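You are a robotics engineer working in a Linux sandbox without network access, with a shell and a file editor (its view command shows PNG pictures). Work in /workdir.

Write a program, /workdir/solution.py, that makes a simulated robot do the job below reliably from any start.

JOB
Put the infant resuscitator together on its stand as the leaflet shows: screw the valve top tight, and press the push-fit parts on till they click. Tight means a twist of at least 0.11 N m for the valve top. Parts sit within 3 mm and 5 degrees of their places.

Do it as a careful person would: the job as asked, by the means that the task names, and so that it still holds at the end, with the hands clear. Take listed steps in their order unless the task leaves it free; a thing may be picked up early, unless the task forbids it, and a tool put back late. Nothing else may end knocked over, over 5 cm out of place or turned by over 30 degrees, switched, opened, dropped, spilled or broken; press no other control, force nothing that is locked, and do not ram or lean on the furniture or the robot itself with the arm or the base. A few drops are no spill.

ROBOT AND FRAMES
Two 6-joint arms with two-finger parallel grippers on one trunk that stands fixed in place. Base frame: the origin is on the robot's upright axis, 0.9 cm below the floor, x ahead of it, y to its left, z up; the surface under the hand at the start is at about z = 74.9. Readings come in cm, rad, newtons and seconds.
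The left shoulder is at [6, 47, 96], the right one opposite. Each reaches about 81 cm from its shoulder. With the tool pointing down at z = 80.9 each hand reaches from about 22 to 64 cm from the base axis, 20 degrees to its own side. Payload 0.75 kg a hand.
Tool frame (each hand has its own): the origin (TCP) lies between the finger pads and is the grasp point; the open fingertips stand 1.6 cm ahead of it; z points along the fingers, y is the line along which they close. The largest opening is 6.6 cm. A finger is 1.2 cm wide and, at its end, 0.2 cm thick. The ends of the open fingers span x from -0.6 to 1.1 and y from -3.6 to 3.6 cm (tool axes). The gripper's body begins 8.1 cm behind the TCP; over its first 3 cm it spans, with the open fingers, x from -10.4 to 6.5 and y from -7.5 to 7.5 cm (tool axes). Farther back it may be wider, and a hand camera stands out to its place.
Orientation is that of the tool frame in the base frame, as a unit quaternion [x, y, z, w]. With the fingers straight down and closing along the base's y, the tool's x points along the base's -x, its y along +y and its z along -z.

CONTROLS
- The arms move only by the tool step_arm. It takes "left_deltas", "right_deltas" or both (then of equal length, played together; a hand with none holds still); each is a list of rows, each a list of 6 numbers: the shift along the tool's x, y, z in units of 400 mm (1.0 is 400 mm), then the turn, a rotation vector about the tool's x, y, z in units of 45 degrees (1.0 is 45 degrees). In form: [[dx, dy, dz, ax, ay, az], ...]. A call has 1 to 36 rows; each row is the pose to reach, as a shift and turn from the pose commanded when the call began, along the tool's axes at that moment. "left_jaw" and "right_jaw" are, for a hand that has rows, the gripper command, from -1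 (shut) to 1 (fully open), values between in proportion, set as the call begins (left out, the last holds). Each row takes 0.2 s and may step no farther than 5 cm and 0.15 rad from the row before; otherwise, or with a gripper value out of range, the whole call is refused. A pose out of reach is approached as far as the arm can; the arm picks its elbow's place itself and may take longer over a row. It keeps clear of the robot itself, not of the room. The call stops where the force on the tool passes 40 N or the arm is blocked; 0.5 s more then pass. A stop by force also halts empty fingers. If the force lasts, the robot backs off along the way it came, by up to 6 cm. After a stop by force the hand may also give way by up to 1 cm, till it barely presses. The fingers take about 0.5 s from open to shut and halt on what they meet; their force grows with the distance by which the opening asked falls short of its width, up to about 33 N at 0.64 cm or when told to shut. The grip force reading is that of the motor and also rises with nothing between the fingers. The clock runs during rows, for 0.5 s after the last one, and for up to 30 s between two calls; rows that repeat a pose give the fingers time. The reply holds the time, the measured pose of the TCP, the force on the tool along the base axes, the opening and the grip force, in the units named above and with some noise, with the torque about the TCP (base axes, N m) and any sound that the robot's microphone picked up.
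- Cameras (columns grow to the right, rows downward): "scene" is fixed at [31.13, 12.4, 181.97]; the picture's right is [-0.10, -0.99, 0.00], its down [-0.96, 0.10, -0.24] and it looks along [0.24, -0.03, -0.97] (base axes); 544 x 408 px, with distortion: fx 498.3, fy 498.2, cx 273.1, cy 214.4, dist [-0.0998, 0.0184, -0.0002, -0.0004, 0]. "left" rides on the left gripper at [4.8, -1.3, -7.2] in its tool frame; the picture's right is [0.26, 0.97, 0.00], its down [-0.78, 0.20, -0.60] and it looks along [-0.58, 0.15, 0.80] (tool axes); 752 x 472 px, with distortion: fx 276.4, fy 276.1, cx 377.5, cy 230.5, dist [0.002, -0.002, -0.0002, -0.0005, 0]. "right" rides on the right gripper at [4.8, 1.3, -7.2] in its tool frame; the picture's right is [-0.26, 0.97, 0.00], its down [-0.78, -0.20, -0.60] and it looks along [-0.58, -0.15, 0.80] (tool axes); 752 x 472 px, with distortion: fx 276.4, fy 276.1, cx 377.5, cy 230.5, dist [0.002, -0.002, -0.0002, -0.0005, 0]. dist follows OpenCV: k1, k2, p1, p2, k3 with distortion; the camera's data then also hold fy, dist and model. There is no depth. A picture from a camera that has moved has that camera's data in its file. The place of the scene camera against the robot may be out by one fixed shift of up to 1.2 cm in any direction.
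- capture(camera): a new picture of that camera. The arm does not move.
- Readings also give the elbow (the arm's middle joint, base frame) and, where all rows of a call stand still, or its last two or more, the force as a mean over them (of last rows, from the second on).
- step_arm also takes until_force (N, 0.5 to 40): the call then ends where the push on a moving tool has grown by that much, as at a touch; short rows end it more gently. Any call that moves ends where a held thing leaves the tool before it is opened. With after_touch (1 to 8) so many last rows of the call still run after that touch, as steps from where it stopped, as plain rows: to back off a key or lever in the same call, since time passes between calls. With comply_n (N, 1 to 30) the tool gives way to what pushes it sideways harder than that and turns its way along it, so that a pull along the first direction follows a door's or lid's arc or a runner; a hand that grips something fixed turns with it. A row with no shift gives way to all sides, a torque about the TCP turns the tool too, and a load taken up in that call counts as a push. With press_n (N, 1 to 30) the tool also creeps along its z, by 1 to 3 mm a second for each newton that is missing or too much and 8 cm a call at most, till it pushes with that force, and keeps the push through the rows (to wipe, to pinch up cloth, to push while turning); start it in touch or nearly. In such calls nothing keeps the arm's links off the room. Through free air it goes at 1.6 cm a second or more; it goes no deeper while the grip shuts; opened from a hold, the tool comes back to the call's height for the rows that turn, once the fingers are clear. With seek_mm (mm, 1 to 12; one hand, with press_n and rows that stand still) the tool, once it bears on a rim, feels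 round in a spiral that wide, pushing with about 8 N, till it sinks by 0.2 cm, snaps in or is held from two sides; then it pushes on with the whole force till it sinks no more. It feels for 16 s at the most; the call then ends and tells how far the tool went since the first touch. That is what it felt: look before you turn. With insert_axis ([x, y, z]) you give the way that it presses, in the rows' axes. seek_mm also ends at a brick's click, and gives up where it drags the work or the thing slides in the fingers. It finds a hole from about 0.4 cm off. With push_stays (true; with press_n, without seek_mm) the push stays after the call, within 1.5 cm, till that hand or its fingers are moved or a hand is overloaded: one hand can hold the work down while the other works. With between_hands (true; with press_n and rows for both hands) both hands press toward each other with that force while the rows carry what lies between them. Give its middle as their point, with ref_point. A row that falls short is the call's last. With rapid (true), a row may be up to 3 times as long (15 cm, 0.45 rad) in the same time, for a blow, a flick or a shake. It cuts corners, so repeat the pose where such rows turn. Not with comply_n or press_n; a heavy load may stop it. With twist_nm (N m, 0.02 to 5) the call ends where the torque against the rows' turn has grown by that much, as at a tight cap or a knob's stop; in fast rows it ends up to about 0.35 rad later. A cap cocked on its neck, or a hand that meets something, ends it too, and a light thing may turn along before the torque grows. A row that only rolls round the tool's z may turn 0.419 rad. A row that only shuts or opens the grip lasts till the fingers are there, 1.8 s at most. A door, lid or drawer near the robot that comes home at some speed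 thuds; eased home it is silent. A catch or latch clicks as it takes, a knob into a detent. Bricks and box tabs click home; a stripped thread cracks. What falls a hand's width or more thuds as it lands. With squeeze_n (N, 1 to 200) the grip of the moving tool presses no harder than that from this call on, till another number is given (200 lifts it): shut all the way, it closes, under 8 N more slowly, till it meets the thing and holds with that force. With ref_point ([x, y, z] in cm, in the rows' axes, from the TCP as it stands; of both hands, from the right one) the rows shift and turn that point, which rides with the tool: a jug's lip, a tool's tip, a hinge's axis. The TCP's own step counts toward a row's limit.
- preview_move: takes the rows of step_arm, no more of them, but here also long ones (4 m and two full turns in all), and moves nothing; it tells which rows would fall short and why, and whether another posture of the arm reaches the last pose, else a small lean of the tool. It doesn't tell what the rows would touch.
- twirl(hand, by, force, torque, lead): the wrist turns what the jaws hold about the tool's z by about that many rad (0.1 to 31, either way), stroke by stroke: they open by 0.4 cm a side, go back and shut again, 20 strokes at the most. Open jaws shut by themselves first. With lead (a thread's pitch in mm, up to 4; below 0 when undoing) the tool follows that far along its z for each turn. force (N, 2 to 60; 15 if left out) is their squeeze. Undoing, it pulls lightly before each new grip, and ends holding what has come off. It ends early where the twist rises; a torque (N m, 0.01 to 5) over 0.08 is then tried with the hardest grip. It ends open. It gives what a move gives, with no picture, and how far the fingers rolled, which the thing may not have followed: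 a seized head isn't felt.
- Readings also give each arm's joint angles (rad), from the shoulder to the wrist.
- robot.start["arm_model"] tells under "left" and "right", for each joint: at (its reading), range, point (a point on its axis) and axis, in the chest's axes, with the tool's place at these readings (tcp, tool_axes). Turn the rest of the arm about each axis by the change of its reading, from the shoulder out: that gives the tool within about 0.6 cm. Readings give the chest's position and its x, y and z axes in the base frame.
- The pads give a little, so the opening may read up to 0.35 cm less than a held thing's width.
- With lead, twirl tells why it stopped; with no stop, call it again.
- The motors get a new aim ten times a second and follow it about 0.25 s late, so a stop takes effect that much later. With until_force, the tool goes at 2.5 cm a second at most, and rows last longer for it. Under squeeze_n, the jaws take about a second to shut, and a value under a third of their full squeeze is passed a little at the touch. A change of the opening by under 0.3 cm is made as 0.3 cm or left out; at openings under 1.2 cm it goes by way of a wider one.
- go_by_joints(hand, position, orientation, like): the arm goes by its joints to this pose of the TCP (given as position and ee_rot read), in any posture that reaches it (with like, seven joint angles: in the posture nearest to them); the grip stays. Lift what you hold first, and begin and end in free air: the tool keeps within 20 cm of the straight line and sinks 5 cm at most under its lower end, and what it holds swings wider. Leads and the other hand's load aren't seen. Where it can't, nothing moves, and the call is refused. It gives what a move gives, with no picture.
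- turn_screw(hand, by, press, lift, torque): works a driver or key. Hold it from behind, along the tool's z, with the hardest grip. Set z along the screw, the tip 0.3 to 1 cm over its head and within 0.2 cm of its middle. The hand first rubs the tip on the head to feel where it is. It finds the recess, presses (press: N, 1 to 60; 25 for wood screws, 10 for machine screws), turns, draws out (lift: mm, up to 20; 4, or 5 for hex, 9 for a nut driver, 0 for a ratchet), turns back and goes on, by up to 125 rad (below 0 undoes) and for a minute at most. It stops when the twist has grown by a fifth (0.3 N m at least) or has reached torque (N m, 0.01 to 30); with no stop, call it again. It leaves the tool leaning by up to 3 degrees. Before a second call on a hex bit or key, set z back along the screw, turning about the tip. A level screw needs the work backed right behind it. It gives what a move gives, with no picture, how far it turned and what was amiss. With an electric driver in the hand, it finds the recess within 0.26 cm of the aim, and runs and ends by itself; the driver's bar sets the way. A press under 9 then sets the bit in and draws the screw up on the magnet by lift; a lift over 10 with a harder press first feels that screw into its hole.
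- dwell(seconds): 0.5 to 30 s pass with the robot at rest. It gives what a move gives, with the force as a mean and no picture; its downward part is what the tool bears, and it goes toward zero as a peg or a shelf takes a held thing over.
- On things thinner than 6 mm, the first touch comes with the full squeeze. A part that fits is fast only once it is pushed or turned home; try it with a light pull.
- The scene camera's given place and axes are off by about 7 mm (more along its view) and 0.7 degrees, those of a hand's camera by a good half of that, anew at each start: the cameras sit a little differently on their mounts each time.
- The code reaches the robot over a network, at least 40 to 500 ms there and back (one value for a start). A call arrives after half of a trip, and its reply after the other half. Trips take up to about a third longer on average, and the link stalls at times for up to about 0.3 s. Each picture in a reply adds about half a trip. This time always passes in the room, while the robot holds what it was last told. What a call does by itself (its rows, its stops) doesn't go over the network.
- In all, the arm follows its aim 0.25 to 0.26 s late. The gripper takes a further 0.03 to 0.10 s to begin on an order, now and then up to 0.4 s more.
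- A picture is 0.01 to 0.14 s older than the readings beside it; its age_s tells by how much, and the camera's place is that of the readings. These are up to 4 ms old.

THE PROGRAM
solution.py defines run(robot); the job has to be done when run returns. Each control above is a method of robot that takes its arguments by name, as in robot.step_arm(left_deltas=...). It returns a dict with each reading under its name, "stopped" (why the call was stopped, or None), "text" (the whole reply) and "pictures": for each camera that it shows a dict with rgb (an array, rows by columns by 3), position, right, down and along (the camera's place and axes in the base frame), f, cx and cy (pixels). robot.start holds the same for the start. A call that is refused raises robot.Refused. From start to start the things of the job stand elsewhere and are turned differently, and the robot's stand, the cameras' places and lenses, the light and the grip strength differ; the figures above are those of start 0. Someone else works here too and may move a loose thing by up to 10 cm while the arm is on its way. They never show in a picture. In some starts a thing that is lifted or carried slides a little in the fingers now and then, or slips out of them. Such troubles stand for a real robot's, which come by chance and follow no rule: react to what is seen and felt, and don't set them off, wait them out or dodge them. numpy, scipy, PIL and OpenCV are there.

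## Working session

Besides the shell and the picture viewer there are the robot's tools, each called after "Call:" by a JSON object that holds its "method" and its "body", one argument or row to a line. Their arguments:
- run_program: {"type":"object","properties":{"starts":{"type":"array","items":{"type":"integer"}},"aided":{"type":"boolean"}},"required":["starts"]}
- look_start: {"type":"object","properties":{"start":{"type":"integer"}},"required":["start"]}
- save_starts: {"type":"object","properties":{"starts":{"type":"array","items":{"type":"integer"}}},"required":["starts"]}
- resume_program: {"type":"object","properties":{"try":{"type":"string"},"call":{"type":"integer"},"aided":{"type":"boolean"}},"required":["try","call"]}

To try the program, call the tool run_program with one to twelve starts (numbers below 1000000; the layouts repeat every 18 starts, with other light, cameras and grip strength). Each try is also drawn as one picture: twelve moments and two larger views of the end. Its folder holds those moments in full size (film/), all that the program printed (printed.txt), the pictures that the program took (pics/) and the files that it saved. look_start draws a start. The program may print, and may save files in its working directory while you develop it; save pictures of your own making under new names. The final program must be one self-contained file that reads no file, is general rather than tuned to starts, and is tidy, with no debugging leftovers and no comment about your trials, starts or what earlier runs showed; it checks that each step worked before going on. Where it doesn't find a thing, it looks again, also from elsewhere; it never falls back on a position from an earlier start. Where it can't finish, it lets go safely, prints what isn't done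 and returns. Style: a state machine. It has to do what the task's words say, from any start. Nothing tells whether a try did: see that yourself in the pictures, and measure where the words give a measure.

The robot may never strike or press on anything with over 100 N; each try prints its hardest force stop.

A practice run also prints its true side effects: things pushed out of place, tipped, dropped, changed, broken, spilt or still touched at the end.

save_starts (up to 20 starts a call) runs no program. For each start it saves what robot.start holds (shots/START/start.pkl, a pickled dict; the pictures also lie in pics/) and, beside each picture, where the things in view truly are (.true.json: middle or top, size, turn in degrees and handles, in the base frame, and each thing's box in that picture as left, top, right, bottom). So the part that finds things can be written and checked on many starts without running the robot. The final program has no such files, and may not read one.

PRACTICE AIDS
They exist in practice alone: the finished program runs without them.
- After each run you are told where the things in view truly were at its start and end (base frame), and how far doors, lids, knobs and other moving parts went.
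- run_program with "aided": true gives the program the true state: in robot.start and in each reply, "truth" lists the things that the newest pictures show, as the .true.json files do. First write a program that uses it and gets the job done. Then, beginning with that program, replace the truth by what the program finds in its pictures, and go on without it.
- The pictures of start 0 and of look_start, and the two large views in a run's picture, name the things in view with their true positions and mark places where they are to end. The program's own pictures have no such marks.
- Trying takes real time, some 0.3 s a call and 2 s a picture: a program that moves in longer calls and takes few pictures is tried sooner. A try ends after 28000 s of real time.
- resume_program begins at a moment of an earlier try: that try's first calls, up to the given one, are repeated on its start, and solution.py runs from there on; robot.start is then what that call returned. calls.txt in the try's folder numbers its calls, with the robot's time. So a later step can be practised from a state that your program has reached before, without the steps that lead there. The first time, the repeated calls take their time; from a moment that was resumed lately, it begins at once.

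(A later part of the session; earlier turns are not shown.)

```bash
cd /workdir; cat src/f_world.py
```

```text
# ---------------------------------------------------------------------------------------------
# The robot's picture of its surroundings
# ---------------------------------------------------------------------------------------------

FIXED = 1e-3
GRIPPER_BODY = [block((-2.7, 2.7), (-7.5, 7.5), (-12.5, -8.5), 0.2), block((-12, -3), (-2.6, 2.6), (-15, -10), 0.2),
                block((-3, 3), (-3.5, 3.5), (-22, -12.5), 0.2)]
UPPER_ARM, FOREARM = [block((-8, 3), (-4, 4), (0, 33))], [block((-3, 32), (-4, 4), (-3.5, 3.5))]
AROUND = unit([v for v in itertools.product((-1, 0, 1), repeat=3) if any(v)])


@functools.lru_cache(64)
def fingers(gap, margin):
    return [finger_piece(FINGER[a:b], gap, side, margin) for side in (-1, 1) for a, b in ((0, 2), (1, 5), (4, 6))]


class Fingertip(Hull):
    """The end of a finger; only its silhouette short of the cut is a true edge."""

    def edges(self, eye, step):
        points, ways, rim = super().edges(eye, step)
        keep = rim & (points[:, 2] > FINGER[1][0] + 0.1)
        return points[keep], ways[keep], rim[keep]


class World:
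    """The table, the things on it and the hands, as far as the pictures have shown them."""

    def __init__(self, link):
        self.link, self.estimate = link, Estimate()
        self.hands = [Hand(self, arm) for arm in link.arms]
        pictures = link.reply["pictures"]
        overhead = camera_pose(pictures["scene"])
        self.cameras = {"scene": Thing(self.estimate, None, None, overhead, [1.0] * 3 + [0.01] * 3)}
        for hand in self.hands:
            mount = inv(hand.arm.fk(hand.arm.q)) @ camera_pose(pictures[hand.side])
            self.cameras[hand.side] = Thing(self.estimate, None, hand, mount, [0.35, 0.3, 0.45] + [0.004] * 3)
        self.whites = {name: white_of(pictures[name]["rgb"]) for name in self.cameras}
        self.table = Thing(self.estimate, None, None, shift(z=74.0), [FIXED, FIXED, 1.2, 5e-4, 5e-4, 1e-4])
        self.things, self.furniture = {}, []
        self.false_leads = collections.defaultdict(list)     # where a close look did not bear a kind out
        self.edge = np.eye(4)   # a frame on the table's front edge, with x pointing inward
        self.whim = 0           # how much chance has a say in plans, so that one that failed is not just repeated
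        self.dice = np.random.default_rng(0)

    @property
    def everything(self):
        return [*self.things.values(), *self.furniture]

    def near(self, point, distance, *but):
        return [thing for thing in self.things.values() if thing not in but and norm(thing.centre - point) < distance]

    def inland(self, spots):
        """How far places are from the table's front edge."""
        return (spots[..., :2] - self.edge[:2, 3]) @ self.edge[:2, 0]

    def floor(self, spots):
        """The height of the table, a tray or the stand's plate at these places."""
        height = np.zeros(np.shape(spots)[:-1])
        for thing in self.everything:
            if thing.kind in (TRAY, STAND):
                *half, top = thing.kind.solids[thing.kind is STAND].corners.max(0)
                on_it = (np.abs((spots[..., :2] - thing.pose[:2, 3]) @ thing.pose[:2, :2]) < half).all(-1)
                height = np.where(on_it, top, height)
        return self.table.pose[2, 3] + height

    def footprints(self, hand):
        """Points of the table that are taken up by the trays' sides and all things but what this hand holds."""
        return np.vstack([put(thing.pose, np.vstack(thing.kind.skins[thing.kind is TRAY:]))[:, :2]
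                          for thing in self.everything if thing.parent is not hand])

    def free_spots(self, hand, room):
        """Places to set something down with that much room round it, the handiest first."""
        spots = np.stack(grid(np.arange(20.0, 70, 3), np.arange(-60.0, 61, 3)), 1)
        spots = np.c_[spots, self.floor(spots)]
        free = np.minimum(cKDTree(self.footprints(hand)).query(spots[:, :2])[0], self.inland(spots) - 4)
        reach = norm((spots - hand.arm.shoulder)[:, :2], axis=1)
        cost = (np.abs(reach - 52) + 0.2 * norm(spots - hand.pose[:3, 3], axis=1)
                + 10 * (room - free).clip(0) - 10 * (spots[:, 2] - self.table.pose[2, 3]))
        return spots[cost.argsort()]

    def look(self, camera):
        self.estimate.tidy()
        for hand in self.hands:
            hand.renew_play()
        picture = Picture(self.link.picture(camera), self.cameras[camera], self.whites[camera])
        for hand in self.hands:
            links = np.linalg.inv(hand.arm.links(hand.q)) @ picture.pose
            if hand.side == camera:
                picture.arms.append((fingers(hand.arm.gap, 0.09), links[6]))
            else:
                picture.arms += [(fingers(hand.arm.gap, 0.2) + GRIPPER_BODY, links[6]),
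                                 (UPPER_ARM, links[1]), (FOREARM, links[2])]
        return picture

    def screens(self, picture, but=None):
        """All that may hide a thing in this picture."""
        eye = picture.pose
        return picture.arms + [(thing.kind.solids, inv(thing.pose) @ eye) for thing in self.everything
                               if thing is not but and thing.kind is not TRAY]

    def expect(self, picture, thing):
        """A thing's pose in a picture's camera frame, and the covariance of that."""
        pose, rates = self.estimate.relative(picture.chain, thing.chain())
        return pose, rates @ self.estimate.covariance @ rates.T + np.diag([0.03 ** 2] * 3 + [0.002 ** 2] * 3)

    def measure(self, picture, thing, strict=False):
        """Fits a thing to a picture; if it is there, the estimate takes that in."""
        shape = thing.kind
        if thing.parent in self.hands and shape.grip.give > 0.2:
            arm = thing.parent.arm
            shape = shape.squashed(thing.pose_on(thing.parent)[1, :3], arm.gap + 0.003 * arm.grip_force)
        (pose, doubt), screens = self.expect(picture, thing), self.screens(picture, thing)
        fit = track(picture, shape, pose, doubt, screens)
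        may_have_turned = shape is BODY and thing.parent is self.things.get(BAG)
        if may_have_turned and fit.share > 0.2 and fit.quality < 0.55:
            turned = track(picture, shape, pose, doubt + np.diag([0, 0, 0, 0, 0, 0.2 ** 2]), screens)
            if turned.quality > max(fit.quality + 0.2, 0.6) and turned.share > 0.2:
                thing.loosen([0.02, 0.02, 0.02, 0.005, 0.005, 0.2])
                fit = turned
        if fit.quality > 0.58 and fit.share > 0.7 if strict else fit.seen:
            self.estimate.add(as_sighting(fit, picture, shape, thing.chain()))
        return fit

    def measure_above(self, picture, part):
        """Looks for a part that may have stuck on the way down to its seat; tells if it is there."""
        pose, doubt = self.expect(picture, part)
        screens = self.screens(picture, part)
        quality, rise = max((track(picture, part.kind, pose @ shift(z=rise), doubt, screens).quality, rise)
                            for rise in np.arange(0.5, part.kind.entry + 0.7, 0.5))
        if quality > 0.55:
            part.settle(part.parent, part.pose_on(part.parent) @ shift(z=rise), [0.2, 0.2, 0.3, 0.1, 0.1, 0.1])
        return quality > 0.55 and self.measure(picture, part).seen

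    def mind_knob(self, picture, part):
        """The limiter's ends have much the same edges, so the knob's colour decides; tells if they were mixed up."""
        if part.kind is not LIMITER:
            return False
        pose, screens = inv(picture.pose) @ part.pose, self.screens(picture, part)
        votes = []
        for this, that in itertools.permutations([pose, pose @ END_FOR_END]):
            points = put(this, LIMITER_KNOB)
            stands_out = picture.shows(points, screens) & picture.shows(3 * points, [(LIMITER.solids, inv(that))])
            red = likeness(picture.tints(picture.pixels(points)[None]), LIMITER.colour)
            votes.append(np.mean(stands_out * (red - 0.5)))
        mixed_up = votes[1] > votes[0] + 0.1
        if mixed_up:
            part.settle(part.parent, part.pose_on(part.parent) @ END_FOR_END, [0.1, 0.1, 0.1, 0.05, 0.05, FIXED])
        dbg('knob', *votes)
        return mixed_up

    def measure_fingers(self, picture, hand):
        """Finds how a hand's camera sits, from the open fingers in its picture."""
        tips = Kind("fingers", [Fingertip(finger_piece(FINGER[:2], hand.arm.gap, side).corners) for side in (-1, 1)])
        expected, doubt = self.expect(picture, hand)
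        outline = Outline(picture, tips, expected, spacing=6.0)
        shifts = np.stack(grid(*[np.arange(-1.3, 1.31, 0.1)] * 3), 1)
        pixels = picture.pixels(put(expected, outline.points + shifts[:, None]))
        light, dark = (np.log(picture.colours(pixels + k * outline.normals).mean(2).clip(0) + 20) for k in (3, -3))
        start = expected @ shift(*shifts[np.sqrt(np.abs(light - dark)).mean(1).argmax()])
        fit = snap(picture, tips, start, expected, doubt, (), (4.0, 2.5, 1.5, 1.0, 0.7))
        if fit.quality > 0.7:
            self.estimate.add(as_sighting(fit, picture, tips, hand.chain()))
        return fit.quality > 0.7

    def let_fall(self, part):
        """Notes that a part which was let go just above the ground now rests on it."""
        rests, spot = np.concatenate(part.kind.rests), part.centre
        axes = slice(2 if part.kind.round else 0, 3)
        nearest = rests[(rests * part.pose)[:, :3, axes].sum((1, 2)).argmax()]
        self.note(part.kind, shift(*spot[:2], self.floor(spot)) @ nearest, 0.5)

    def note(self, kind, pose, spread):
        """Notes that a thing rests on the table or in a tray, about so near this pose in the base frame."""
        upright = abs(pose[2, 2]) > 0.99
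        spread = [spread, spread, 0.03 if upright else 0.1, 0.002, 0.002, FIXED if kind.round and upright else 0.15]
        pose = inv(self.table.pose) @ pose
        if kind in (TRAY, LEAFLET):
            self.furniture.append(Thing(self.estimate, kind, self.table, pose, spread))
            return self.furniture[-1]
        return self.place(kind, self.table, pose, spread)

    def place(self, kind, parent, pose, spread):
        if kind in self.things:
            self.things[kind].settle(parent, pose, spread)
        else:
            self.things[kind] = Thing(self.estimate, kind, parent, pose, spread)
        return self.things[kind]

    def forget(self, *kinds):
        for thing in self.everything:
            if thing.kind in kinds:
                del self.estimate.current[thing]
                self.things.pop(thing.kind, None)
        self.furniture = [thing for thing in self.furniture if thing.kind not in kinds]


class Space:
    """What one hand has to keep clear of at this moment."""

    def __init__(self, hand, ignore=(), also=(), bare=None):
        world = hand.world
        self.hand, self.world = hand, world
        things = [thing for thing in world.everything if thing not in ignore]
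        self.load = [put(thing.pose_on(hand), thing.kind.skin[::9]) for thing in things if thing.parent is hand]
        cloud = [put(thing.pose, thing.kind.skin) for thing in things if thing.parent is not hand]
        cloud += [put(bare.pose, skin) for skin in bare.kind.skins[1:]] if bare else []
        for q, gap in [(hand.other.q, hand.other.arm.gap), *also]:
            centres, radii = hand.other.balls(q, gap)
            cloud.append((centres[:, None] + 1.45 * radii[:, None, None] * AROUND).reshape(-1, 3))
        self.cloud = cKDTree(np.vstack(cloud))

    def clearance(self, q, gap):
        centres, radii = self.hand.balls(q, gap, self.load)
        from_things = self.cloud.query(centres, distance_upper_bound=8)[0]
        from_trunk = np.maximum(centres[..., 0] - 17, centres[..., 2] - 85)
        from_floor = centres[..., 2] - self.world.floor(centres)
        return (np.min([from_things, from_trunk, from_floor], 0) - radii).min(-1)

    def cost(self, q, gap):
        """How awkward postures are; infinite for those out of reach or in collision."""
        room = self.hand.room(q)
        able = room.min(-1) > 0
        clear = np.full(able.shape, -1.0)
        clear[able] = self.clearance(q[able], gap)
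        cost = (np.exp(-room.clip(0) / 0.25).sum(-1) + np.exp(-np.abs(q[..., 4]) / 0.25) + np.exp(-clear.clip(0) / 0.5)
                + 0.15 * np.abs(np.sin(q[..., 3])) + 0.03 * np.abs(q[..., 5]) + 0.05 * np.abs(q[..., 3]))
        return np.where(clear > 0, cost, np.inf)

    def postures(self, poses, gap, *on_the_way):
        """For each tool pose the better posture and its cost: the worst of it and of the poses on the way to it."""
        best, least = 0.0, np.full(len(poses), np.inf)
        for wrist in ([0, 0, 0, 0, 900, 0], [0, 0, 0, 0, -900, 0]):
            q = self.hand.arm.ik(poses, np.array(wrist))
            cost = np.where(np.abs(q[:, 3]) < 2.0, 0.0, np.inf)
            for others in (poses, *on_the_way):
                left = np.isfinite(cost)
                there = self.hand.arm.ik(others[left], q[left])
                swing = np.abs(there - q[left]).max(1)
                cost[left] = np.maximum(cost[left], self.cost(there, gap) + swing ** 2)
            best, least = np.where((cost < least)[:, None], q, best), np.minimum(cost, least)
        return best, least - 0.1 * self.world.whim * self.world.dice.gumbel(size=len(least))

    def from_above(self, poses, gap, rise):
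        return self.postures(poses, gap, raised(poses, rise), raised(poses, rise / 2.5))


class Hand(Tool):
    """Moves a tool to true poses, clear of what is known to be around."""

    def __init__(self, world, arm):
        super().__init__(world.estimate, arm)
        self.world, self.side = world, arm.side
        self.outward = 1 if arm.side == "left" else -1
        self.rest = np.array([0.0, -0.35, 1.95, 0.0, 1.3, 0.0])

    @property
    def other(self):
        return next(hand for hand in self.world.hands if hand is not self)

    def look(self):
        return self.world.look(self.side)

    def room(self, q):
        """How far each joint is from the end of its range."""
        return np.minimum(q - self.offsets.value - self.arm.low, self.arm.high - q + self.offsets.value)

    def balls(self, q, gap, load=()):
        """Centres and radii of balls that cover the forearm, the gripper and its load, with a margin."""
        cuts = np.array(FINGER)[::-1]
        balls = [(x, y, -10.4, 3.0) for x in (-1, 1) for y in (-6, -3, 0, 3, 6)]
        balls += [(-5, 0, -12.5, 3.5), (-8.5, 0, -12.3, 4.6), (5.3, -1.4 * self.outward, -7.8, 2.2)]
        balls += [(0, 0, z, 4.8) for z in (-14, -17, -20)]
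        for z in (1.35, 0.7, -0.2, -1.3, -2.7, -4.6, -6.8):
            x0, x1, inner, _, outer = (np.interp(z, cuts[:, 0], column) for column in cuts.T[1:])
            r = max((outer - inner) / 2, 0.22)
            balls += [(x, side * (gap + inner + outer) / 2, z, r + 0.08 * (1.6 - z))
                      for x in np.linspace(x0 + r, x1 - r, 3) for side in (-1, 1)]
        balls = np.array(balls + [(*point, 0.4) for points in load for point in points])
        links = self.arm.links(q)
        forearm = np.outer(np.linspace(0, 25, 6), [1, 0, 0])
        centres = [points @ np.swapaxes(link[..., :3, :3], -1, -2) + link[..., None, :3, 3]
                   for points, link in ((balls[:, :3], links[6]), (forearm, links[2]))]
        return np.concatenate(centres, -2), np.r_[balls[:, 3], np.full(len(forearm), 5.5)]

    def ways(self, start, goal, detours):
        """Ways between two postures, the shortest first: straight, over the top, and by some random detours."""
        ends = []
        for q in (start, goal):
            inward = -spin(Z, q[0])[:3, 0]
            vias = [self.arm.ik(shift(*up * UP + back * inward) @ self.arm.fk(q), q)
                    for up, back in ((5, 2), (12, 6), (3, 12), (22, 14))]
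            vias += list(q + self.world.dice.normal(0, 7 / LEVERS, (detours, 6)))
            ends.append([[]] + [[via] for via in vias if self.room(via).min() > 0])
        folded = [np.r_[q[0], self.rest[1:]] for q in (start, goal)]
        ways = [np.array([start, *a, *middle, *b, goal]) for a in ends[0] for b in ends[1] for middle in ([], folded)]
        return sorted(ways, key=lambda way: (np.abs(np.diff(way, axis=0)) @ LEVERS).sum())

    def travel(self, goal, jaw=None):
        """Goes to a posture by the shortest way that is clear."""
        space = Space(self)
        gaps = {self.arm.gap, self.arm.gap if jaw is None else jaw}
        for wanted, detours in ((1.5, 0), (0.8, 0), (0.8, 15), (0.3, 15)):
            for way in self.ways(self.q, goal, detours):
                along = np.r_[0, (np.abs(np.diff(way, axis=0)) @ LEVERS).cumsum()]
                at = np.linspace(0, along[-1], int(along[-1] / 2) + 2)
                path = np.stack([np.interp(at, along, joint) for joint in way.T], 1)
                clear = np.min([space.clearance(path, gap) for gap in gaps], 0)
                needed = np.minimum(np.minimum(clear[0] + 0.03 * at, clear[-1] + 0.03 * at[::-1]) - 0.15, wanted)
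                if (clear >= needed).all():
                    dbg('way', wanted, detours) if wanted < 1 else 0
                    return self.arm.follow([self.as_read(q) for q in way[1:]], jaw=jaw)
        raise Trouble(f"no clear way for the {self.side} arm")

    def park(self):
        if np.abs(self.q - self.rest).max() > 0.1:
            self.travel(self.rest)

    def line(self, pose, pace=0.3, **options):
        """Goes straight to a pose."""
        q, start = self.q, self.pose
        step = between(start, pose)
        path = []
        for share in np.linspace(0, 1, int(norm(step * np.repeat([0.7, 10], 3))) + 2)[1:]:
            q = self.arm.ik(start @ change(share * step), q)
            if (self.room(q) < -np.array([0.04, 0.04, 0.12, 0.04, 0.04, 0.04])).any():
                raise Trouble(f"out of the {self.side} arm's reach")
            path.append(self.as_read(q))
        self.arm.follow(path, pace, **options)

    def withdraw(self):
        """Draws the open fingers off what they are round, by the easiest way that does not brush it."""
        angle = np.radians(np.arange(-90, 91, 15))
        far = np.array([[1.5], [3.0], [4.5]])
        poses = self.pose @ shift(far * np.sin(angle), 0, -far * np.cos(angle))
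        q = self.arm.ik(poses, self.q)
        room, clear = self.room(q).min(-1), Space(self).clearance(q, self.arm.gap)
        cost = np.exp(-room / 0.05) + np.exp(-clear / 0.3) + ((q - self.q) ** 2).max(-1)
        self.line(poses[-1, (cost.sum(0) + 0.5 * angle ** 2 - 0.15 * poses[-1, :, 2, 3]).argmin()])

    def correct(self, pose, point=TIP, tolerance=0.08, free=True):
        """Brings a point of the tool right above or below its place in a pose, mostly by the wrist."""
        ease, behind = np.array([0.7, 0.3, 0.6, 4.0, 4.0, 0.0]), np.zeros(6)
        for _ in range(4):
            at = put(self.pose, point)
            miss = (put(pose, point) - at)[:2]
            if norm(miss) < tolerance:
                break
            rates = self.arm.rates(self.q, at)[:2] * ease
            q = self.arm.q + ease * (rates.T @ np.linalg.solve(rates @ rates.T + 50 * np.eye(2), miss))
            self.arm.follow([q + behind], 0.15, free)
            behind += 0.0 if free else 0.3 * (q - self.arm.q)

    def above(self, pose, point=TIP):
        """How far a point of the tool is above its place in a pose."""
        return put(self.pose, point)[2] - put(pose, point)[2]

    def arrive(self, pose, point=TIP):
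        """Goes to a pose close by, in as many steps as it takes; tells if a point of the tool has got there."""
        for count, short in enumerate((0.1, 0, 0, 0, 0)):
            self.line(shift(z=short) @ pose, 0.15)
            if self.above(pose, point) < 0.4:
                self.correct(pose, point)
            elif count >= 2:
                break
            if abs(self.above(pose, point)) < 0.14:
                break
        return abs(self.above(pose, point)) < 0.35

    def press(self, pose, point, most):
        """Pushes down toward a pose, ever harder, until something clicks."""
        clicks = self.arm.link.clicks
        for force in [4, *np.arange(4, most, 3), most]:
            above = self.above(pose, point)
            if self.arm.link.clicks > clicks or above < -0.6:
                break
            if self.arm.drive([self.bearing(shift(z=above) @ pose, -force * UP, point)] * 3):
                break
        dbg('press', force, put(self.pose, point) - put(pose, point), self.arm.link.reply[self.side + '_ft_force'])

    def bearing(self, pose, force, point=TIP):
        """Where to aim the motors so that the tool stands at a pose and pushes with a force at a point of it."""
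        q = self.as_read(self.arm.ik(pose, self.q))
        load = force @ self.arm.rates(q, put(self.arm.fk(q), point))[:3]
        return q + self.arm.sag(q) + self.arm.urge * self.arm.friction + load / STIFFNESS

    def relax(self):
        """Stops pushing, without moving."""
        self.arm.urge = np.zeros(6)
        self.arm.glide(self.bearing(self.pose, -1.5 * UP))

    def get_clear(self):
        """Lets go of whatever is between the fingers and goes to rest."""
        if Space(self).clearance(self.q, self.arm.gap) < 2:
            self.arm.set_jaw(min(self.arm.gap + 1.5, OPEN))
            self.withdraw()
        self.park()

    def broadside(self, point, way):
        """How far round from the arm's line something at this place that points this way is seen from the side."""
        return wrap(2 * (azimuth(way) - azimuth(point - self.arm.shoulder)) + np.pi) / 2

    def view(self, point, distance=18.0, elevation=0.9, bearing=0.0, also=()):
        """Points the camera at a place: from about that far and high, and that much round from the arm's line."""
        camera = self.world.cameras[self.side].pose_on(self)[:3, 3]
        far, high, round_by, ahead = grid([0, 3, 6, 10, 16, 24], [-0.45, -0.3, -0.15, 0, 0.15, 0.3],
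                                          [-0.6, -0.3, 0, 0.3, 0.6], [0.25, 0.6, 0.85])
        ray = unit(np.stack([-np.sin(ahead), np.full(len(far), 0.15 * self.outward), np.cos(ahead)], 1))
        x, y, _ = point - self.arm.shoulder
        poses = (shift(*point) @ pointing(np.arctan2(y, x) + bearing + round_by, np.pi / 2 - elevation - high - ahead)
                 @ shift(*-(camera + ray * (distance + far)[:, None]).T))
        q, cost = Space(self, also=also).postures(poses, OPEN, shift(z=-1.5) @ poses)
        cost += 0.07 * far + 4 * high ** 2 + 0.8 * round_by ** 2
        if np.isinf(cost.min()):
            raise Trouble(f"the {self.side} camera cannot be brought to see {np.round(point)}")
        self.travel(q[cost.argmin()], jaw=OPEN)
```

```bash
cd /workdir; cat src/b_parts.py; cat src/e_vision.py
```

```text
# ---------------------------------------------------------------------------------------------
# The things of the job
# ---------------------------------------------------------------------------------------------

LYING = spin(Y, np.pi / 2)
DOWN = spin(Y, np.pi)                           # the tool pointing down, closing along y
TIP = np.array([0.26, 0.0, 1.6])                # midway between the fingertips, in the tool frame


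def pointing(yaw, tilt):
    """The tool pointing down, then swung forward by tilt toward the bearing yaw."""
    return spin(Z, yaw) @ spin(Y, -np.asarray(tilt)) @ DOWN


@dataclass(eq=False)
class Grip:
    """How a part is held: across its axis, at a height above its foot where it is so wide."""
    height: float
    width: float
    opening: float
    give: float = 0.12          # by how much the fingers close beyond that width, squashing a soft part to an oval
    bite: float = 0.0           # how far the fingertips reach past that place
    off: float = 0.0            # how far beside the axis, where a wall is pinched
    endwise: bool = False       # whether the jaws close along the axis instead

    def misfit(self, gap):
        """Within -1 and 1 for the openings that shut fingers have in this grip."""
        excess = gap - self.width + self.give
        return excess / (0.2 + self.give if excess > 0 else 0.3 + 0.3 * self.give)

    def pose(self, yaw, tilt):
        """The tool's pose in the part's frame."""
        back = shift(*self.bite * UP - TIP)
        if self.endwise:
            return spin(Z, yaw) @ shift(z=self.height) @ LYING @ spin(Z, np.copysign(np.pi / 2, tilt)) @ back
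        corner = 0.0 if self.bite else 0.5 * np.abs(np.sin(tilt))
        ahead = 0.4 * self.off * np.sin(tilt)
        return spin(Z, yaw) @ shift(ahead, -self.off, self.height + corner) @ pointing(0, tilt) @ back


@dataclass(eq=False)
class Kind:
    """A thing's shape, upright with its foot at the origin, and for a part how it is mounted."""
    name: str
    solids: list
    colour: list = None         # the ranges that its tint lies in
    grip: Grip = None
    fit: str = ""               # "push", "lay" or "screw"
    on: "Kind" = None           # what it is mounted on
    seat: np.ndarray = None     # its pose on that
    entry: float = 0.0          # the heights above the seat where the two begin to overlap,
    narrows: float = 0.0        # where they begin to fit closely
    drop: float = 0.0           # and down to which the fingers bring it
    ledge: tuple = None         # radius and height of a face that the fingertips can press on
    faces: int = 1              # 2 if it lies on its side as readily as it stands
    spares: tuple = ()          # other grips, for awkward places

    def __post_init__(self):
        self.skins = [solid.skin(0.4 if i else np.clip(solid.size / 8, 0.4, 2.0))
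                      for i, solid in enumerate(self.solids)]
        self.skin = np.vstack(self.skins)
        self.centre = self.solids[0].centre
        self.size = norm(self.skin - self.centre, axis=1).max()
        self.round = len(self.solids) == 1
        self.rise = self.entry + 1.5 - self.drop
        self.rough = 0.3 if self.size > 12 else 0.015        # how far the shape may be off

    def squashed(self, across, width):
        squash = np.eye(4)
        squash[:3, :3] -= np.clip(1 - width / self.grip.width, 0, 0.6) * np.outer(across, across)
        return Kind(self.name, [Lathe(self.solids[0].a, squash)], self.colour)

    def rests(self):
        """For each face that it can lie on, the foot first: its poses on the ground, turned all round."""
        planes, downs = ConvexHull(self.skin - self.skin.mean(0)).equations, [-UP]
        for *down, depth in planes[(-planes[:, 3]).argsort()] if self.fit else []:
            stable = (planes @ np.r_[-depth * np.array(down), 1]).max() < 1e-3
            down = np.array([np.hypot(*down[:2]), 0, down[2]] if self.round else down)
            if stable and (downs @ down).max() < 0.95:
                downs.append(down)
        rests = []
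        for x, y, z in downs:
            pose = spin(Y, np.arccos(np.clip(-z, -1, 1))) @ spin(Z, -np.arctan2(y, x))
            pose = shift(*-put(pose, self.centre)[:2], max(-put(pose, self.skin)[:, 2].min(), 0)) @ pose
            turns = 1 if self.round and abs(z) > 0.999 else int(np.clip(8 * self.size, 24, 73))
            rests.append(spin(Z, np.arange(turns) * 2 * np.pi / turns) @ pose)
        return rests


STAND = Kind("stand", [
    Lathe([(1.47, 1.16), (1.97, 1.16), (1.97, 3.6), (1.47, 3.6)]),
    block((-7.2, 7.2), (-7.2, 7.2), (0, 1.16))],
    [(-0.25, 0.25), (-0.3, 0.3), (-9, -0.5)],
    Grip(2.3, 0.7, 2.6, off=1.5))
SOCKET = Kind("socket", STAND.solids[:1], STAND.colour)
HOUSING = Kind("intake housing", [
    Lathe([(0, 0), (1.27, 0), (1.27, 2.32), (2.17, 2.32), (2.17, 3.47), (1.57, 3.47), (1.57, 4.41), (0.21, 4.41),
           (0.21, 5.95), (0, 5.95)])],
    [(-0.25, 0.03), (-0.02, 0.2), (-1.7, -0.15)],
    Grip(2.6, 4.4, 6.4), "lay", STAND, shift(z=1.28), entry=2.35, narrows=2.35, ledge=(1.0, 4.41))
DISC = Kind("intake disc", [
    Lathe([(0.24, 0), (1.4, 0), (1.4, 0.16), (0.6, 0.16), (0.6, 1.15), (0.24, 1.15)])],
    [(-0.1, 0.33), (-9, -0.22), (-1.5, 9)],
    Grip(0.45, 1.18, 3.6, give=0.73), "lay", HOUSING, shift(z=4.5), entry=1.5, narrows=1.5, ledge=(1.05, 0.16))
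BAG = Kind("bag", [
    Lathe([(0, 5), (1.79, 5), (1.79, 0), (2.0, 0), (2.0, 1.39), (2.56, 2.3), (2.92, 3.3), (3.09, 4.4), (3.08, 8.1),
           (3.02, 9.2), (2.78, 10.2), (1.96, 11.34), (1.96, 11.72), (1.57, 11.72), (1.57, 12.82), (0, 12.82)])],
    [(-0.25, -0.06), (-0.02, 0.16), (-0.9, 9)],
    Grip(6.5, 6.02, 6.6, give=0.85, bite=1.0), "push", HOUSING, shift(z=3.52), entry=2.5, narrows=1.0,
    ledge=(1.35, 12.82), faces=2,
    spares=tuple(Grip(height, 6.02, 6.6, give=0.85, bite=0.6) for height in (4.3, 6.5, 8.7)))
BODY = Kind("valve body", [
    Lathe([(0, 0), (2.0, 0), (2.0, 2.91), (1.76, 2.91), (1.76, 3.88), (1.53, 3.88), (1.53, 3.44), (0, 3.44)]),
    Lathe([(0, 1.51), (1.0, 1.51), (1.0, 2.6), (0.7, 2.6), (0.7, 3.41), (0, 3.41)], shift(x=5.0)),
    block((1.8, 5.0), (-0.55, 0.55), (1.44, 2.34))],
    [(-9, -0.22), (0.22, 9), (-1.3, 0.1)],
    Grip(1.6, 4.0, 6.2), "push", BAG, shift(z=11.75), entry=1.2, narrows=1.2, ledge=(0.7, 3.44))
LIP = Kind("lip valve", [
    Lathe([(0, 0), (1.4, 0), (1.4, 0.19), (0.75, 0.19), (0.75, 1.61), (0.2, 2.45), (0, 2.45)])],
    [(0.15, 9), (-9, 0.1), (-1.4, 9)],
    Grip(0.75, 1.47, 3.8, give=0.33), "lay", BODY, shift(z=3.46), entry=0.5, narrows=0.5)
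TOP = Kind("valve top", [
    Lathe([(0.78, 0), (2.22, 0), (2.22, 1.31), (1.04, 1.31), (1.04, 4.94), (0.78, 4.94)])],
    [(-0.12, 0.15), (-0.35, 0.05), (-0.9, 0.1)],
    Grip(0.35, 4.45, 6.4), "screw", BODY, shift(z=2.98), entry=3.0, narrows=1.05, drop=0.5)
RING = Kind("membrane ring", [
    Lathe([(1.17, 0), (1.9, 0), (1.9, 0.1), (1.43, 0.1), (1.43, 1.06), (1.17, 1.06)])],
    [(-9, -0.24), (-9, 0.07), (-1.5, 0)],
    Grip(0.55, 0.4, 1.8, off=1.25), "lay", TOP, shift(z=1.35), entry=3.6, narrows=3.6, drop=3.15, ledge=(1.7, 0.1))
DIVERTER = Kind("exhaust diverter", [
    Lathe([(1.12, 1.4), (2.0, 1.4), (2.0, 0), (2.25, 0), (2.25, 1.6), (1.12, 1.6)]),
    Lathe([(0.52, 2.1), (0.65, 2.1), (0.65, 3.33), (0.52, 3.33)], shift(z=0.8) @ LYING)],
    [(-0.15, 0.05), (-0.08, 0.14), (-0.4, 9)],
    Grip(0.4, 4.5, 6.4), "push", TOP, shift(z=1.45), entry=3.6, narrows=2.2, ledge=(1.75, 1.6))
MASK = Kind("face mask", [
    Lathe([(1.24, 0), (1.51, 0), (1.51, 1.48), (2.43, 2.5), (2.8, 3.23), (2.8, 3.68), (2.55, 4), (2.08, 4),
           (1.77, 3.68), (1.77, 3.2), (1.24, 1.9)])],
    [(-0.42, -0.15), (0.02, 0.22), (-1.1, 9)],
    Grip(2.6, 5.55, 6.6, give=2.9), "push", TOP, shift(z=3.1), entry=1.9, narrows=1.8, ledge=(2.3, 4.0))
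LIMITER = Kind("pressure limiter", [
    Lathe([(0, 1.2), (0.78, 1.2), (0.78, 0), (1.02, 0), (1.03, 2.34), (0.37, 2.34), (0.37, 2.8), (0, 2.8)])],
    [(0.25, 9), (-0.7, 9), (-1.3, 9)],
    Grip(1.4, 2.05, 3.4, bite=0.4), "push", BODY, shift(5.0, 0, 2.57), entry=0.85, narrows=0.85,
    faces=2, spares=(Grip(1.4, 2.8, 4.2, bite=0.55, endwise=True),))
LIMITER_KNOB = Lathe([(0, 2.45), (0.28, 2.45), (0.28, 2.72), (0, 2.72)]).skin(0.08)
END_FOR_END = shift(z=2.34) @ spin(X, np.pi)    # leaves the limiter's barrel where it is
LEAFLET_ORDER = [HOUSING, DISC, BAG, BODY, LIP, TOP, RING, DIVERTER, MASK, LIMITER]

MAT = 0.8                       # the height of a tray's floor
TRAY = Kind("tray", [block((-11.6, 11.6), (-10.6, 10.6), (0, MAT))]
            + [block((11.6 * s, 12 * s), (-10.3, 10.3), (0, 1.4)) for s in (-1, 1)]
            + [block((-11.3, 11.3), (10.6 * s, 11 * s), (0, 1.4)) for s in (-1, 1)],
            [(-0.55, -0.18), (0.13, 0.35), (-0.6, 9)])
LEAFLET = Kind("leaflet", [Hull([(x, y, z) for x, z in ((-9.65, 0), (4.2, 26.5), (9.65, 0)) for y in (-21, 21)])])
LEAFLET_RULES = (0, 0.335, 0.625, 0.915, 1)     # how far up its face the edges and printed lines run


# ---------------------------------------------------------------------------------------------
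# Fitting a known shape to the edges in a picture
# ---------------------------------------------------------------------------------------------

DIRECTIONS = 12


def camera_pose(data):
    pose = shift(*data["position"])
    pose[:3, :3] = Rotation.from_matrix(np.array([data["right"], data["down"], data["along"]]).T).as_matrix()
    return pose


def direction(normals):
    return np.rint(np.arctan2(normals[..., 1], normals[..., 0]) / np.pi * DIRECTIONS).astype(int) % DIRECTIONS


def blurred(layer, width):
    return cv2.GaussianBlur(layer, (0, 0), width)


def sample(layer, pixels):
    return cv2.remap(layer, pixels.astype(np.float32), None, cv2.INTER_LINEAR)


def tint(rgb):
    """Colours as the logarithms of red over green, of blue over green and of the brightness."""
    logs = np.log(np.clip(rgb, 0, None) + 8.0)
    return np.stack([logs[..., 0] - logs[..., 1], logs[..., 2] - logs[..., 1], logs.max(-1)], -1)


def white_of(rgb):
    """The tint that a camera gives the table and the other pale things in the room."""
    red, blue, light = tints = tint(rgb[::4, ::4]).reshape(-1, 3).T
    return np.median(tints[:, (light > np.median(light) - 0.2) & (np.abs(red) < 0.22) & (np.abs(blue + 0.1) < 0.28)], 1)


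def likeness(tints, ranges):
    """1 for tints within the ranges, and ever less for those outside."""
    return np.exp(-np.square((tints - np.clip(tints, *np.transpose(ranges))) / [0.12, 0.12, 0.4]).sum(-1))


class Picture:
    """One picture, with its lens, the chain of links that led to its camera, and the arms as they stood."""

    def __init__(self, data, camera, white):
        self.data, self.camera, self.chain, self.white, self.arms = data, camera, camera.chain(), white, []
        self.rgb = np.asarray(data["rgb"], np.float32)
        self.f = data["f"]
        self.size = np.array(self.rgb.shape[1::-1])
        self.edge_maps = None

    @property
    def pose(self):
        return locate(self.chain)[0]

    def pixels(self, points):
        """Where points, given in the camera's frame, show."""
        k1, k2, p1, p2, _ = self.data["dist"]
        depth = np.maximum(points[..., 2], 0.01)
        x, y = points[..., 0] / depth, points[..., 1] / depth
        rr = np.minimum(x * x + y * y, 3.0)
        gain = 1 + k1 * rr + k2 * rr * rr + 2 * np.clip(p1 * y + p2 * x, -0.01, 0.01)
        return np.stack([self.f * (x * gain + p2 * rr) + self.data["cx"],
                         self.data["fy"] * (y * gain + p1 * rr) + self.data["cy"]], -1)

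    def inside(self, pixels):
        return ((pixels > 4) & (pixels < self.size - 5)).all(-1)

    def shows(self, points, screens):
        """Which of the points, given in the camera's frame, are in the picture and not behind a screen."""
        keep = self.inside(self.pixels(points))
        for solids, eye in screens:
            keep[keep] = visible(put(eye, points[keep]), eye[:3, 3], solids)
        return keep

    def colours(self, pixels):
        return cv2.remap(self.rgb, pixels.astype(np.float32), None, cv2.INTER_CUBIC, borderMode=cv2.BORDER_REPLICATE)

    def tints(self, pixels):
        return tint(self.colours(pixels)) - self.white

    def has_colour(self, kind, pose, screens):
        """How well the picture has a thing's colour where it would show."""
        points = kind.skin if kind.fit else kind.skins[0]
        points = points[::len(points) // 300 + 1]
        points = put(pose, points[visible(points, inv(pose)[:3, 3], kind.solids)])
        pixels = self.pixels(points[self.shows(points, screens)])
        if len(pixels) < 3:
            return 0.0
        return np.percentile(likeness(self.tints(pixels[None]), kind.colour), 70)

    def edges_across(self, pixels, normals, reach):
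        """Along each pixel's normal: the offsets of the edges there, and how much each is to be believed."""
        offsets = np.arange(-reach - 1, reach + 1.01, 0.5)
        spots = pixels[:, None] + offsets[:, None] * normals[:, None]
        sideways = normals[:, None, ::-1] * [-1.2, 1.2]
        line = sum(self.colours(spots + k * sideways) for k in (-1, 0, 1)) / 3
        slope = 12 * norm(line[:, 2:] - line[:, :-2], axis=2) / np.sqrt(line[:, 1:-1].mean(2).clip(0) + 30)
        left, middle, right = slope[:, :-2], slope[:, 1:-1], slope[:, 2:]
        peak = (middle > left) & (middle >= right)
        strength = middle * peak
        belief = strength ** 2 / (strength ** 2 + 100) * (0.4 + 0.6 * strength / (strength.max(1)[:, None] + 1e-6))
        return offsets[2:-2] + 0.25 * peak * (right - left) / np.maximum(2 * middle - left - right, 1e-6), belief

    def edges_by_direction(self):
        """For each of a few directions, how much of an edge each pixel has across it, from 0 to 255."""
        if self.edge_maps is None:
            smooth = blurred(self.rgb, 0.8)
            gain = 1.5 / np.sqrt(smooth.mean(2, keepdims=True) + 30)
            gx, gy = cv2.Sobel(smooth, -1, 1, 0) * gain, cv2.Sobel(smooth, -1, 0, 1) * gain
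            xx, xy, yy = (gx * gx).sum(2), (gx * gy).sum(2), (gy * gy).sum(2)
            total = xx + yy + 1e-6
            strength = 255 * np.sqrt(total) / (np.sqrt(total) + 6)
            shares = (0.5 + (np.cos(t) * (xx - yy) / 2 + np.sin(t) * xy) / total
                      for t in np.linspace(0, 2 * np.pi, DIRECTIONS, endpoint=False, dtype=np.float32))
            self.edge_maps = np.array([(cv2.pow(share, 5) * strength).astype(np.uint8) for share in shares])
        return self.edge_maps


class Outline:
    """The edges of a shape as a picture should show them, if the shape has this pose in the camera's frame.

    Screens are whatever else may hide it: pairs of solids and the camera's pose in their frame.
    """

    def __init__(self, picture, kind, pose, screens=(), spacing=2.0):
        self.picture, self.pose = picture, pose
        eye = inv(pose)[:3, 3]
        step = spacing * norm(eye - kind.centre) / picture.f
        points, ways, rim = (np.concatenate(a) for a in zip(*(solid.edges(eye, step) for solid in kind.solids)))
        keep = visible(points, eye, kind.solids)
        whole = keep.sum()
        keep[keep] = picture.shows(put(pose, points[keep]), screens)
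        self.share = keep.sum() / max(whole, 1)
        self.points, rim = points[keep], rim[keep]
        self.pixels = picture.pixels(put(pose, self.points))
        self.normals = unit(picture.pixels(put(pose, self.points + 0.01 * ways[keep])) - self.pixels)[:, ::-1] * [1, -1]
        i, j = cKDTree(self.pixels).query_pairs(2.6, output_type="ndarray").T
        beside = np.abs(((self.pixels[i] - self.pixels[j]) * self.normals[i]).sum(1)) > 0.45
        beside &= np.abs((self.normals[i] * self.normals[j]).sum(1)) > 0.9
        crowded = np.isin(np.arange(len(rim)), np.r_[i[beside], j[beside]])
        self.weights = np.where(crowded, np.where(rim, 0.4, 0.025), np.where(rim, 1.0, 0.5))
        self.enough = self.weights.sum() > 6

    def rates(self):
        """How far each point moves across its edge, in pixels, as the pose changes."""
        moved = [self.picture.pixels(put(self.pose @ change(1e-4 * six), self.points)) for six in np.eye(6)]
        return ((np.array(moved) - self.pixels) * self.normals).sum(2).T * 1e4

    def slide(self, reach):
        """How well the outline lies on edges for each shift in the picture of up to reach pixels."""
        side = 2 * reach + 1
        score = np.zeros((side, side), np.float32)
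        if not self.enough:
            return score
        maps = self.picture.edges_by_direction()
        pixels = np.rint(self.pixels).astype(int)
        low, high = pixels.min(0) - reach, pixels.max(0) + reach + 1
        first, last = low.clip(0), np.minimum(high, self.picture.size)
        maps = np.pad(maps[:, first[1]:last[1], first[0]:last[0]],
                      [(0, 0)] + [(first[k] - low[k], high[k] - last[k]) for k in (1, 0)])
        for (x, y), way, weight in zip(pixels - low - reach, direction(self.normals), self.weights.astype(np.float32)):
            score += weight * maps[way, y:y + side, x:x + side]
        return score / (255 * float(self.weights.sum()))


@dataclass
class Fit:
    """A pose in the camera's frame, the share of its edges that were found, and the equations they give."""
    pose: np.ndarray
    quality: float = 0.0
    share: float = 0.0
    info: np.ndarray = None
    pull: np.ndarray = None

    @property
    def seen(self):
        return self.quality > 0.38


def swung(picture, kind, pose, pixels):
    """The pose, swung round the camera so that the thing shows so many pixels farther on."""
    centre = put(pose, kind.centre)
    moved = centre + np.r_[pixels, 0] * centre[2] / picture.f
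    return change(np.r_[0, 0, 0, np.cross(unit(centre), unit(moved))]) @ pose


def snap(picture, kind, pose, expected, doubt, screens, widths=(2.5, 1.5, 1.0, 0.7)):
    """Draws a pose onto the nearest edges, in ever narrower bands; doubt is the covariance of the expected pose."""
    prior = np.linalg.inv(doubt)
    for width in widths:
        outline = Outline(picture, kind, pose, screens)
        if not outline.enough:
            return Fit(pose, share=outline.share)
        offsets, belief = picture.edges_across(outline.pixels, outline.normals, np.ceil(2 * width + 1))
        rates, step, rows = outline.rates(), np.zeros(6), np.arange(len(offsets))
        weights = outline.weights / outline.weights.sum()
        worth = min(outline.weights.sum() / 3, 24) / (0.5 * width) ** 2
        astray = between(expected, pose)
        for _ in range(5):
            misses = offsets - (rates @ step)[:, None]
            likely = belief * np.exp(-0.5 * (misses / width) ** 2)
            best = likely.argmax(1)
            found = weights * likely[rows, best]
            info, pull = worth * (rates.T * found) @ rates, worth * (rates.T * found) @ misses[rows, best]
            more = np.linalg.solve(info + prior / width ** 2, pull - prior / width ** 2 @ (astray + step))
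            step += more
        pose = pose @ change(step)
    colour = picture.has_colour(kind, pose, screens) if kind.colour else 1.0
    return Fit(pose, colour * found.sum(), outline.share, info, pull - info @ more)


def track(picture, kind, expected, doubt, screens):
    """The best fit near an expected pose, searching as widely as the doubt about it asks for."""
    outline = Outline(picture, kind, expected, screens, 3.0)
    if not outline.enough:
        return Fit(expected, share=outline.share)
    rates = outline.rates()
    blur = np.sqrt(((rates @ doubt) * rates).sum(1).max())
    fits = [snap(picture, kind, expected, expected, doubt, screens, (2.5, 1.5, 1.0, 0.7) if blur > 1.2 else (1.2, 0.7))]
    if not kind.round and doubt[5, 5] > 0.03 ** 2:
        turns = fits[0].pose @ spin(Z, np.arange(-1, 1.01, 0.1) * min(3 * np.sqrt(doubt[5, 5]), 0.6))
        start = max((Outline(picture, kind, pose, screens, 4.0) for pose in turns),
                    key=lambda turned: (turned.slide(1).max() - 0.2) * turned.weights.sum())
        fits.append(snap(picture, kind, start.pose, expected, doubt, screens, (4.0, 2.5, 1.5, 1.0, 0.7)))
    if blur > 1.5:
        reach = int(min(3 * blur + 1, 70))
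        y, x = np.mgrid[-reach:reach + 1, -reach:reach + 1]
        score = blurred(outline.slide(reach), 0.8) * (1 - 0.15 * (x * x + y * y) / reach ** 2)
        for _ in range(3):
            best = np.unravel_index(score.argmax(), score.shape)
            start = swung(picture, kind, expected, [x[best], y[best]])
            fits.append(snap(picture, kind, start, expected, doubt, screens, (4.0, 2.5, 1.5, 1.0, 0.7)))
            score[np.hypot(x - x[best], y - y[best]) < 5] = 0
            if max(fit.quality for fit in fits) > 0.6:
                break
    fits = [fit for fit in fits if fit.share > (0.3 if fit is fits[0] else 0.6) * outline.share]
    turn_cost = 0.0 if kind.round else 0.012 / doubt[5, 5]
    return max(fits, default=Fit(expected, share=outline.share),
               key=lambda fit: fit.quality - turn_cost * between(expected, fit.pose)[5] ** 2)


def as_sighting(fit, picture, kind, chain):
    """A fit's equations, weakened by what soft edges and small faults of the shape leave in doubt."""
    radius = kind.solids[0].size
    sight = kind.centre - inv(fit.pose)[:3, 3]
    depth = sight * np.hypot(max(0.25, norm(sight) / 60) * norm(sight) / picture.f, kind.rough) / radius
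    floor = np.diag([kind.rough ** 2] * 3 + [(kind.rough / kind.size) ** 2] * 3)
    floor[:3, :3] += np.outer(depth, depth)
    about = adjoint(shift(*kind.centre))
    weaken = np.linalg.inv(np.eye(6) + fit.info @ about @ floor @ about.T)
    root = np.linalg.cholesky(weaken @ fit.info + 1e-4 * np.eye(6))
    return Sighting(picture.chain, chain, fit.pose, root.T, np.linalg.solve(root, weaken @ fit.pull))
```

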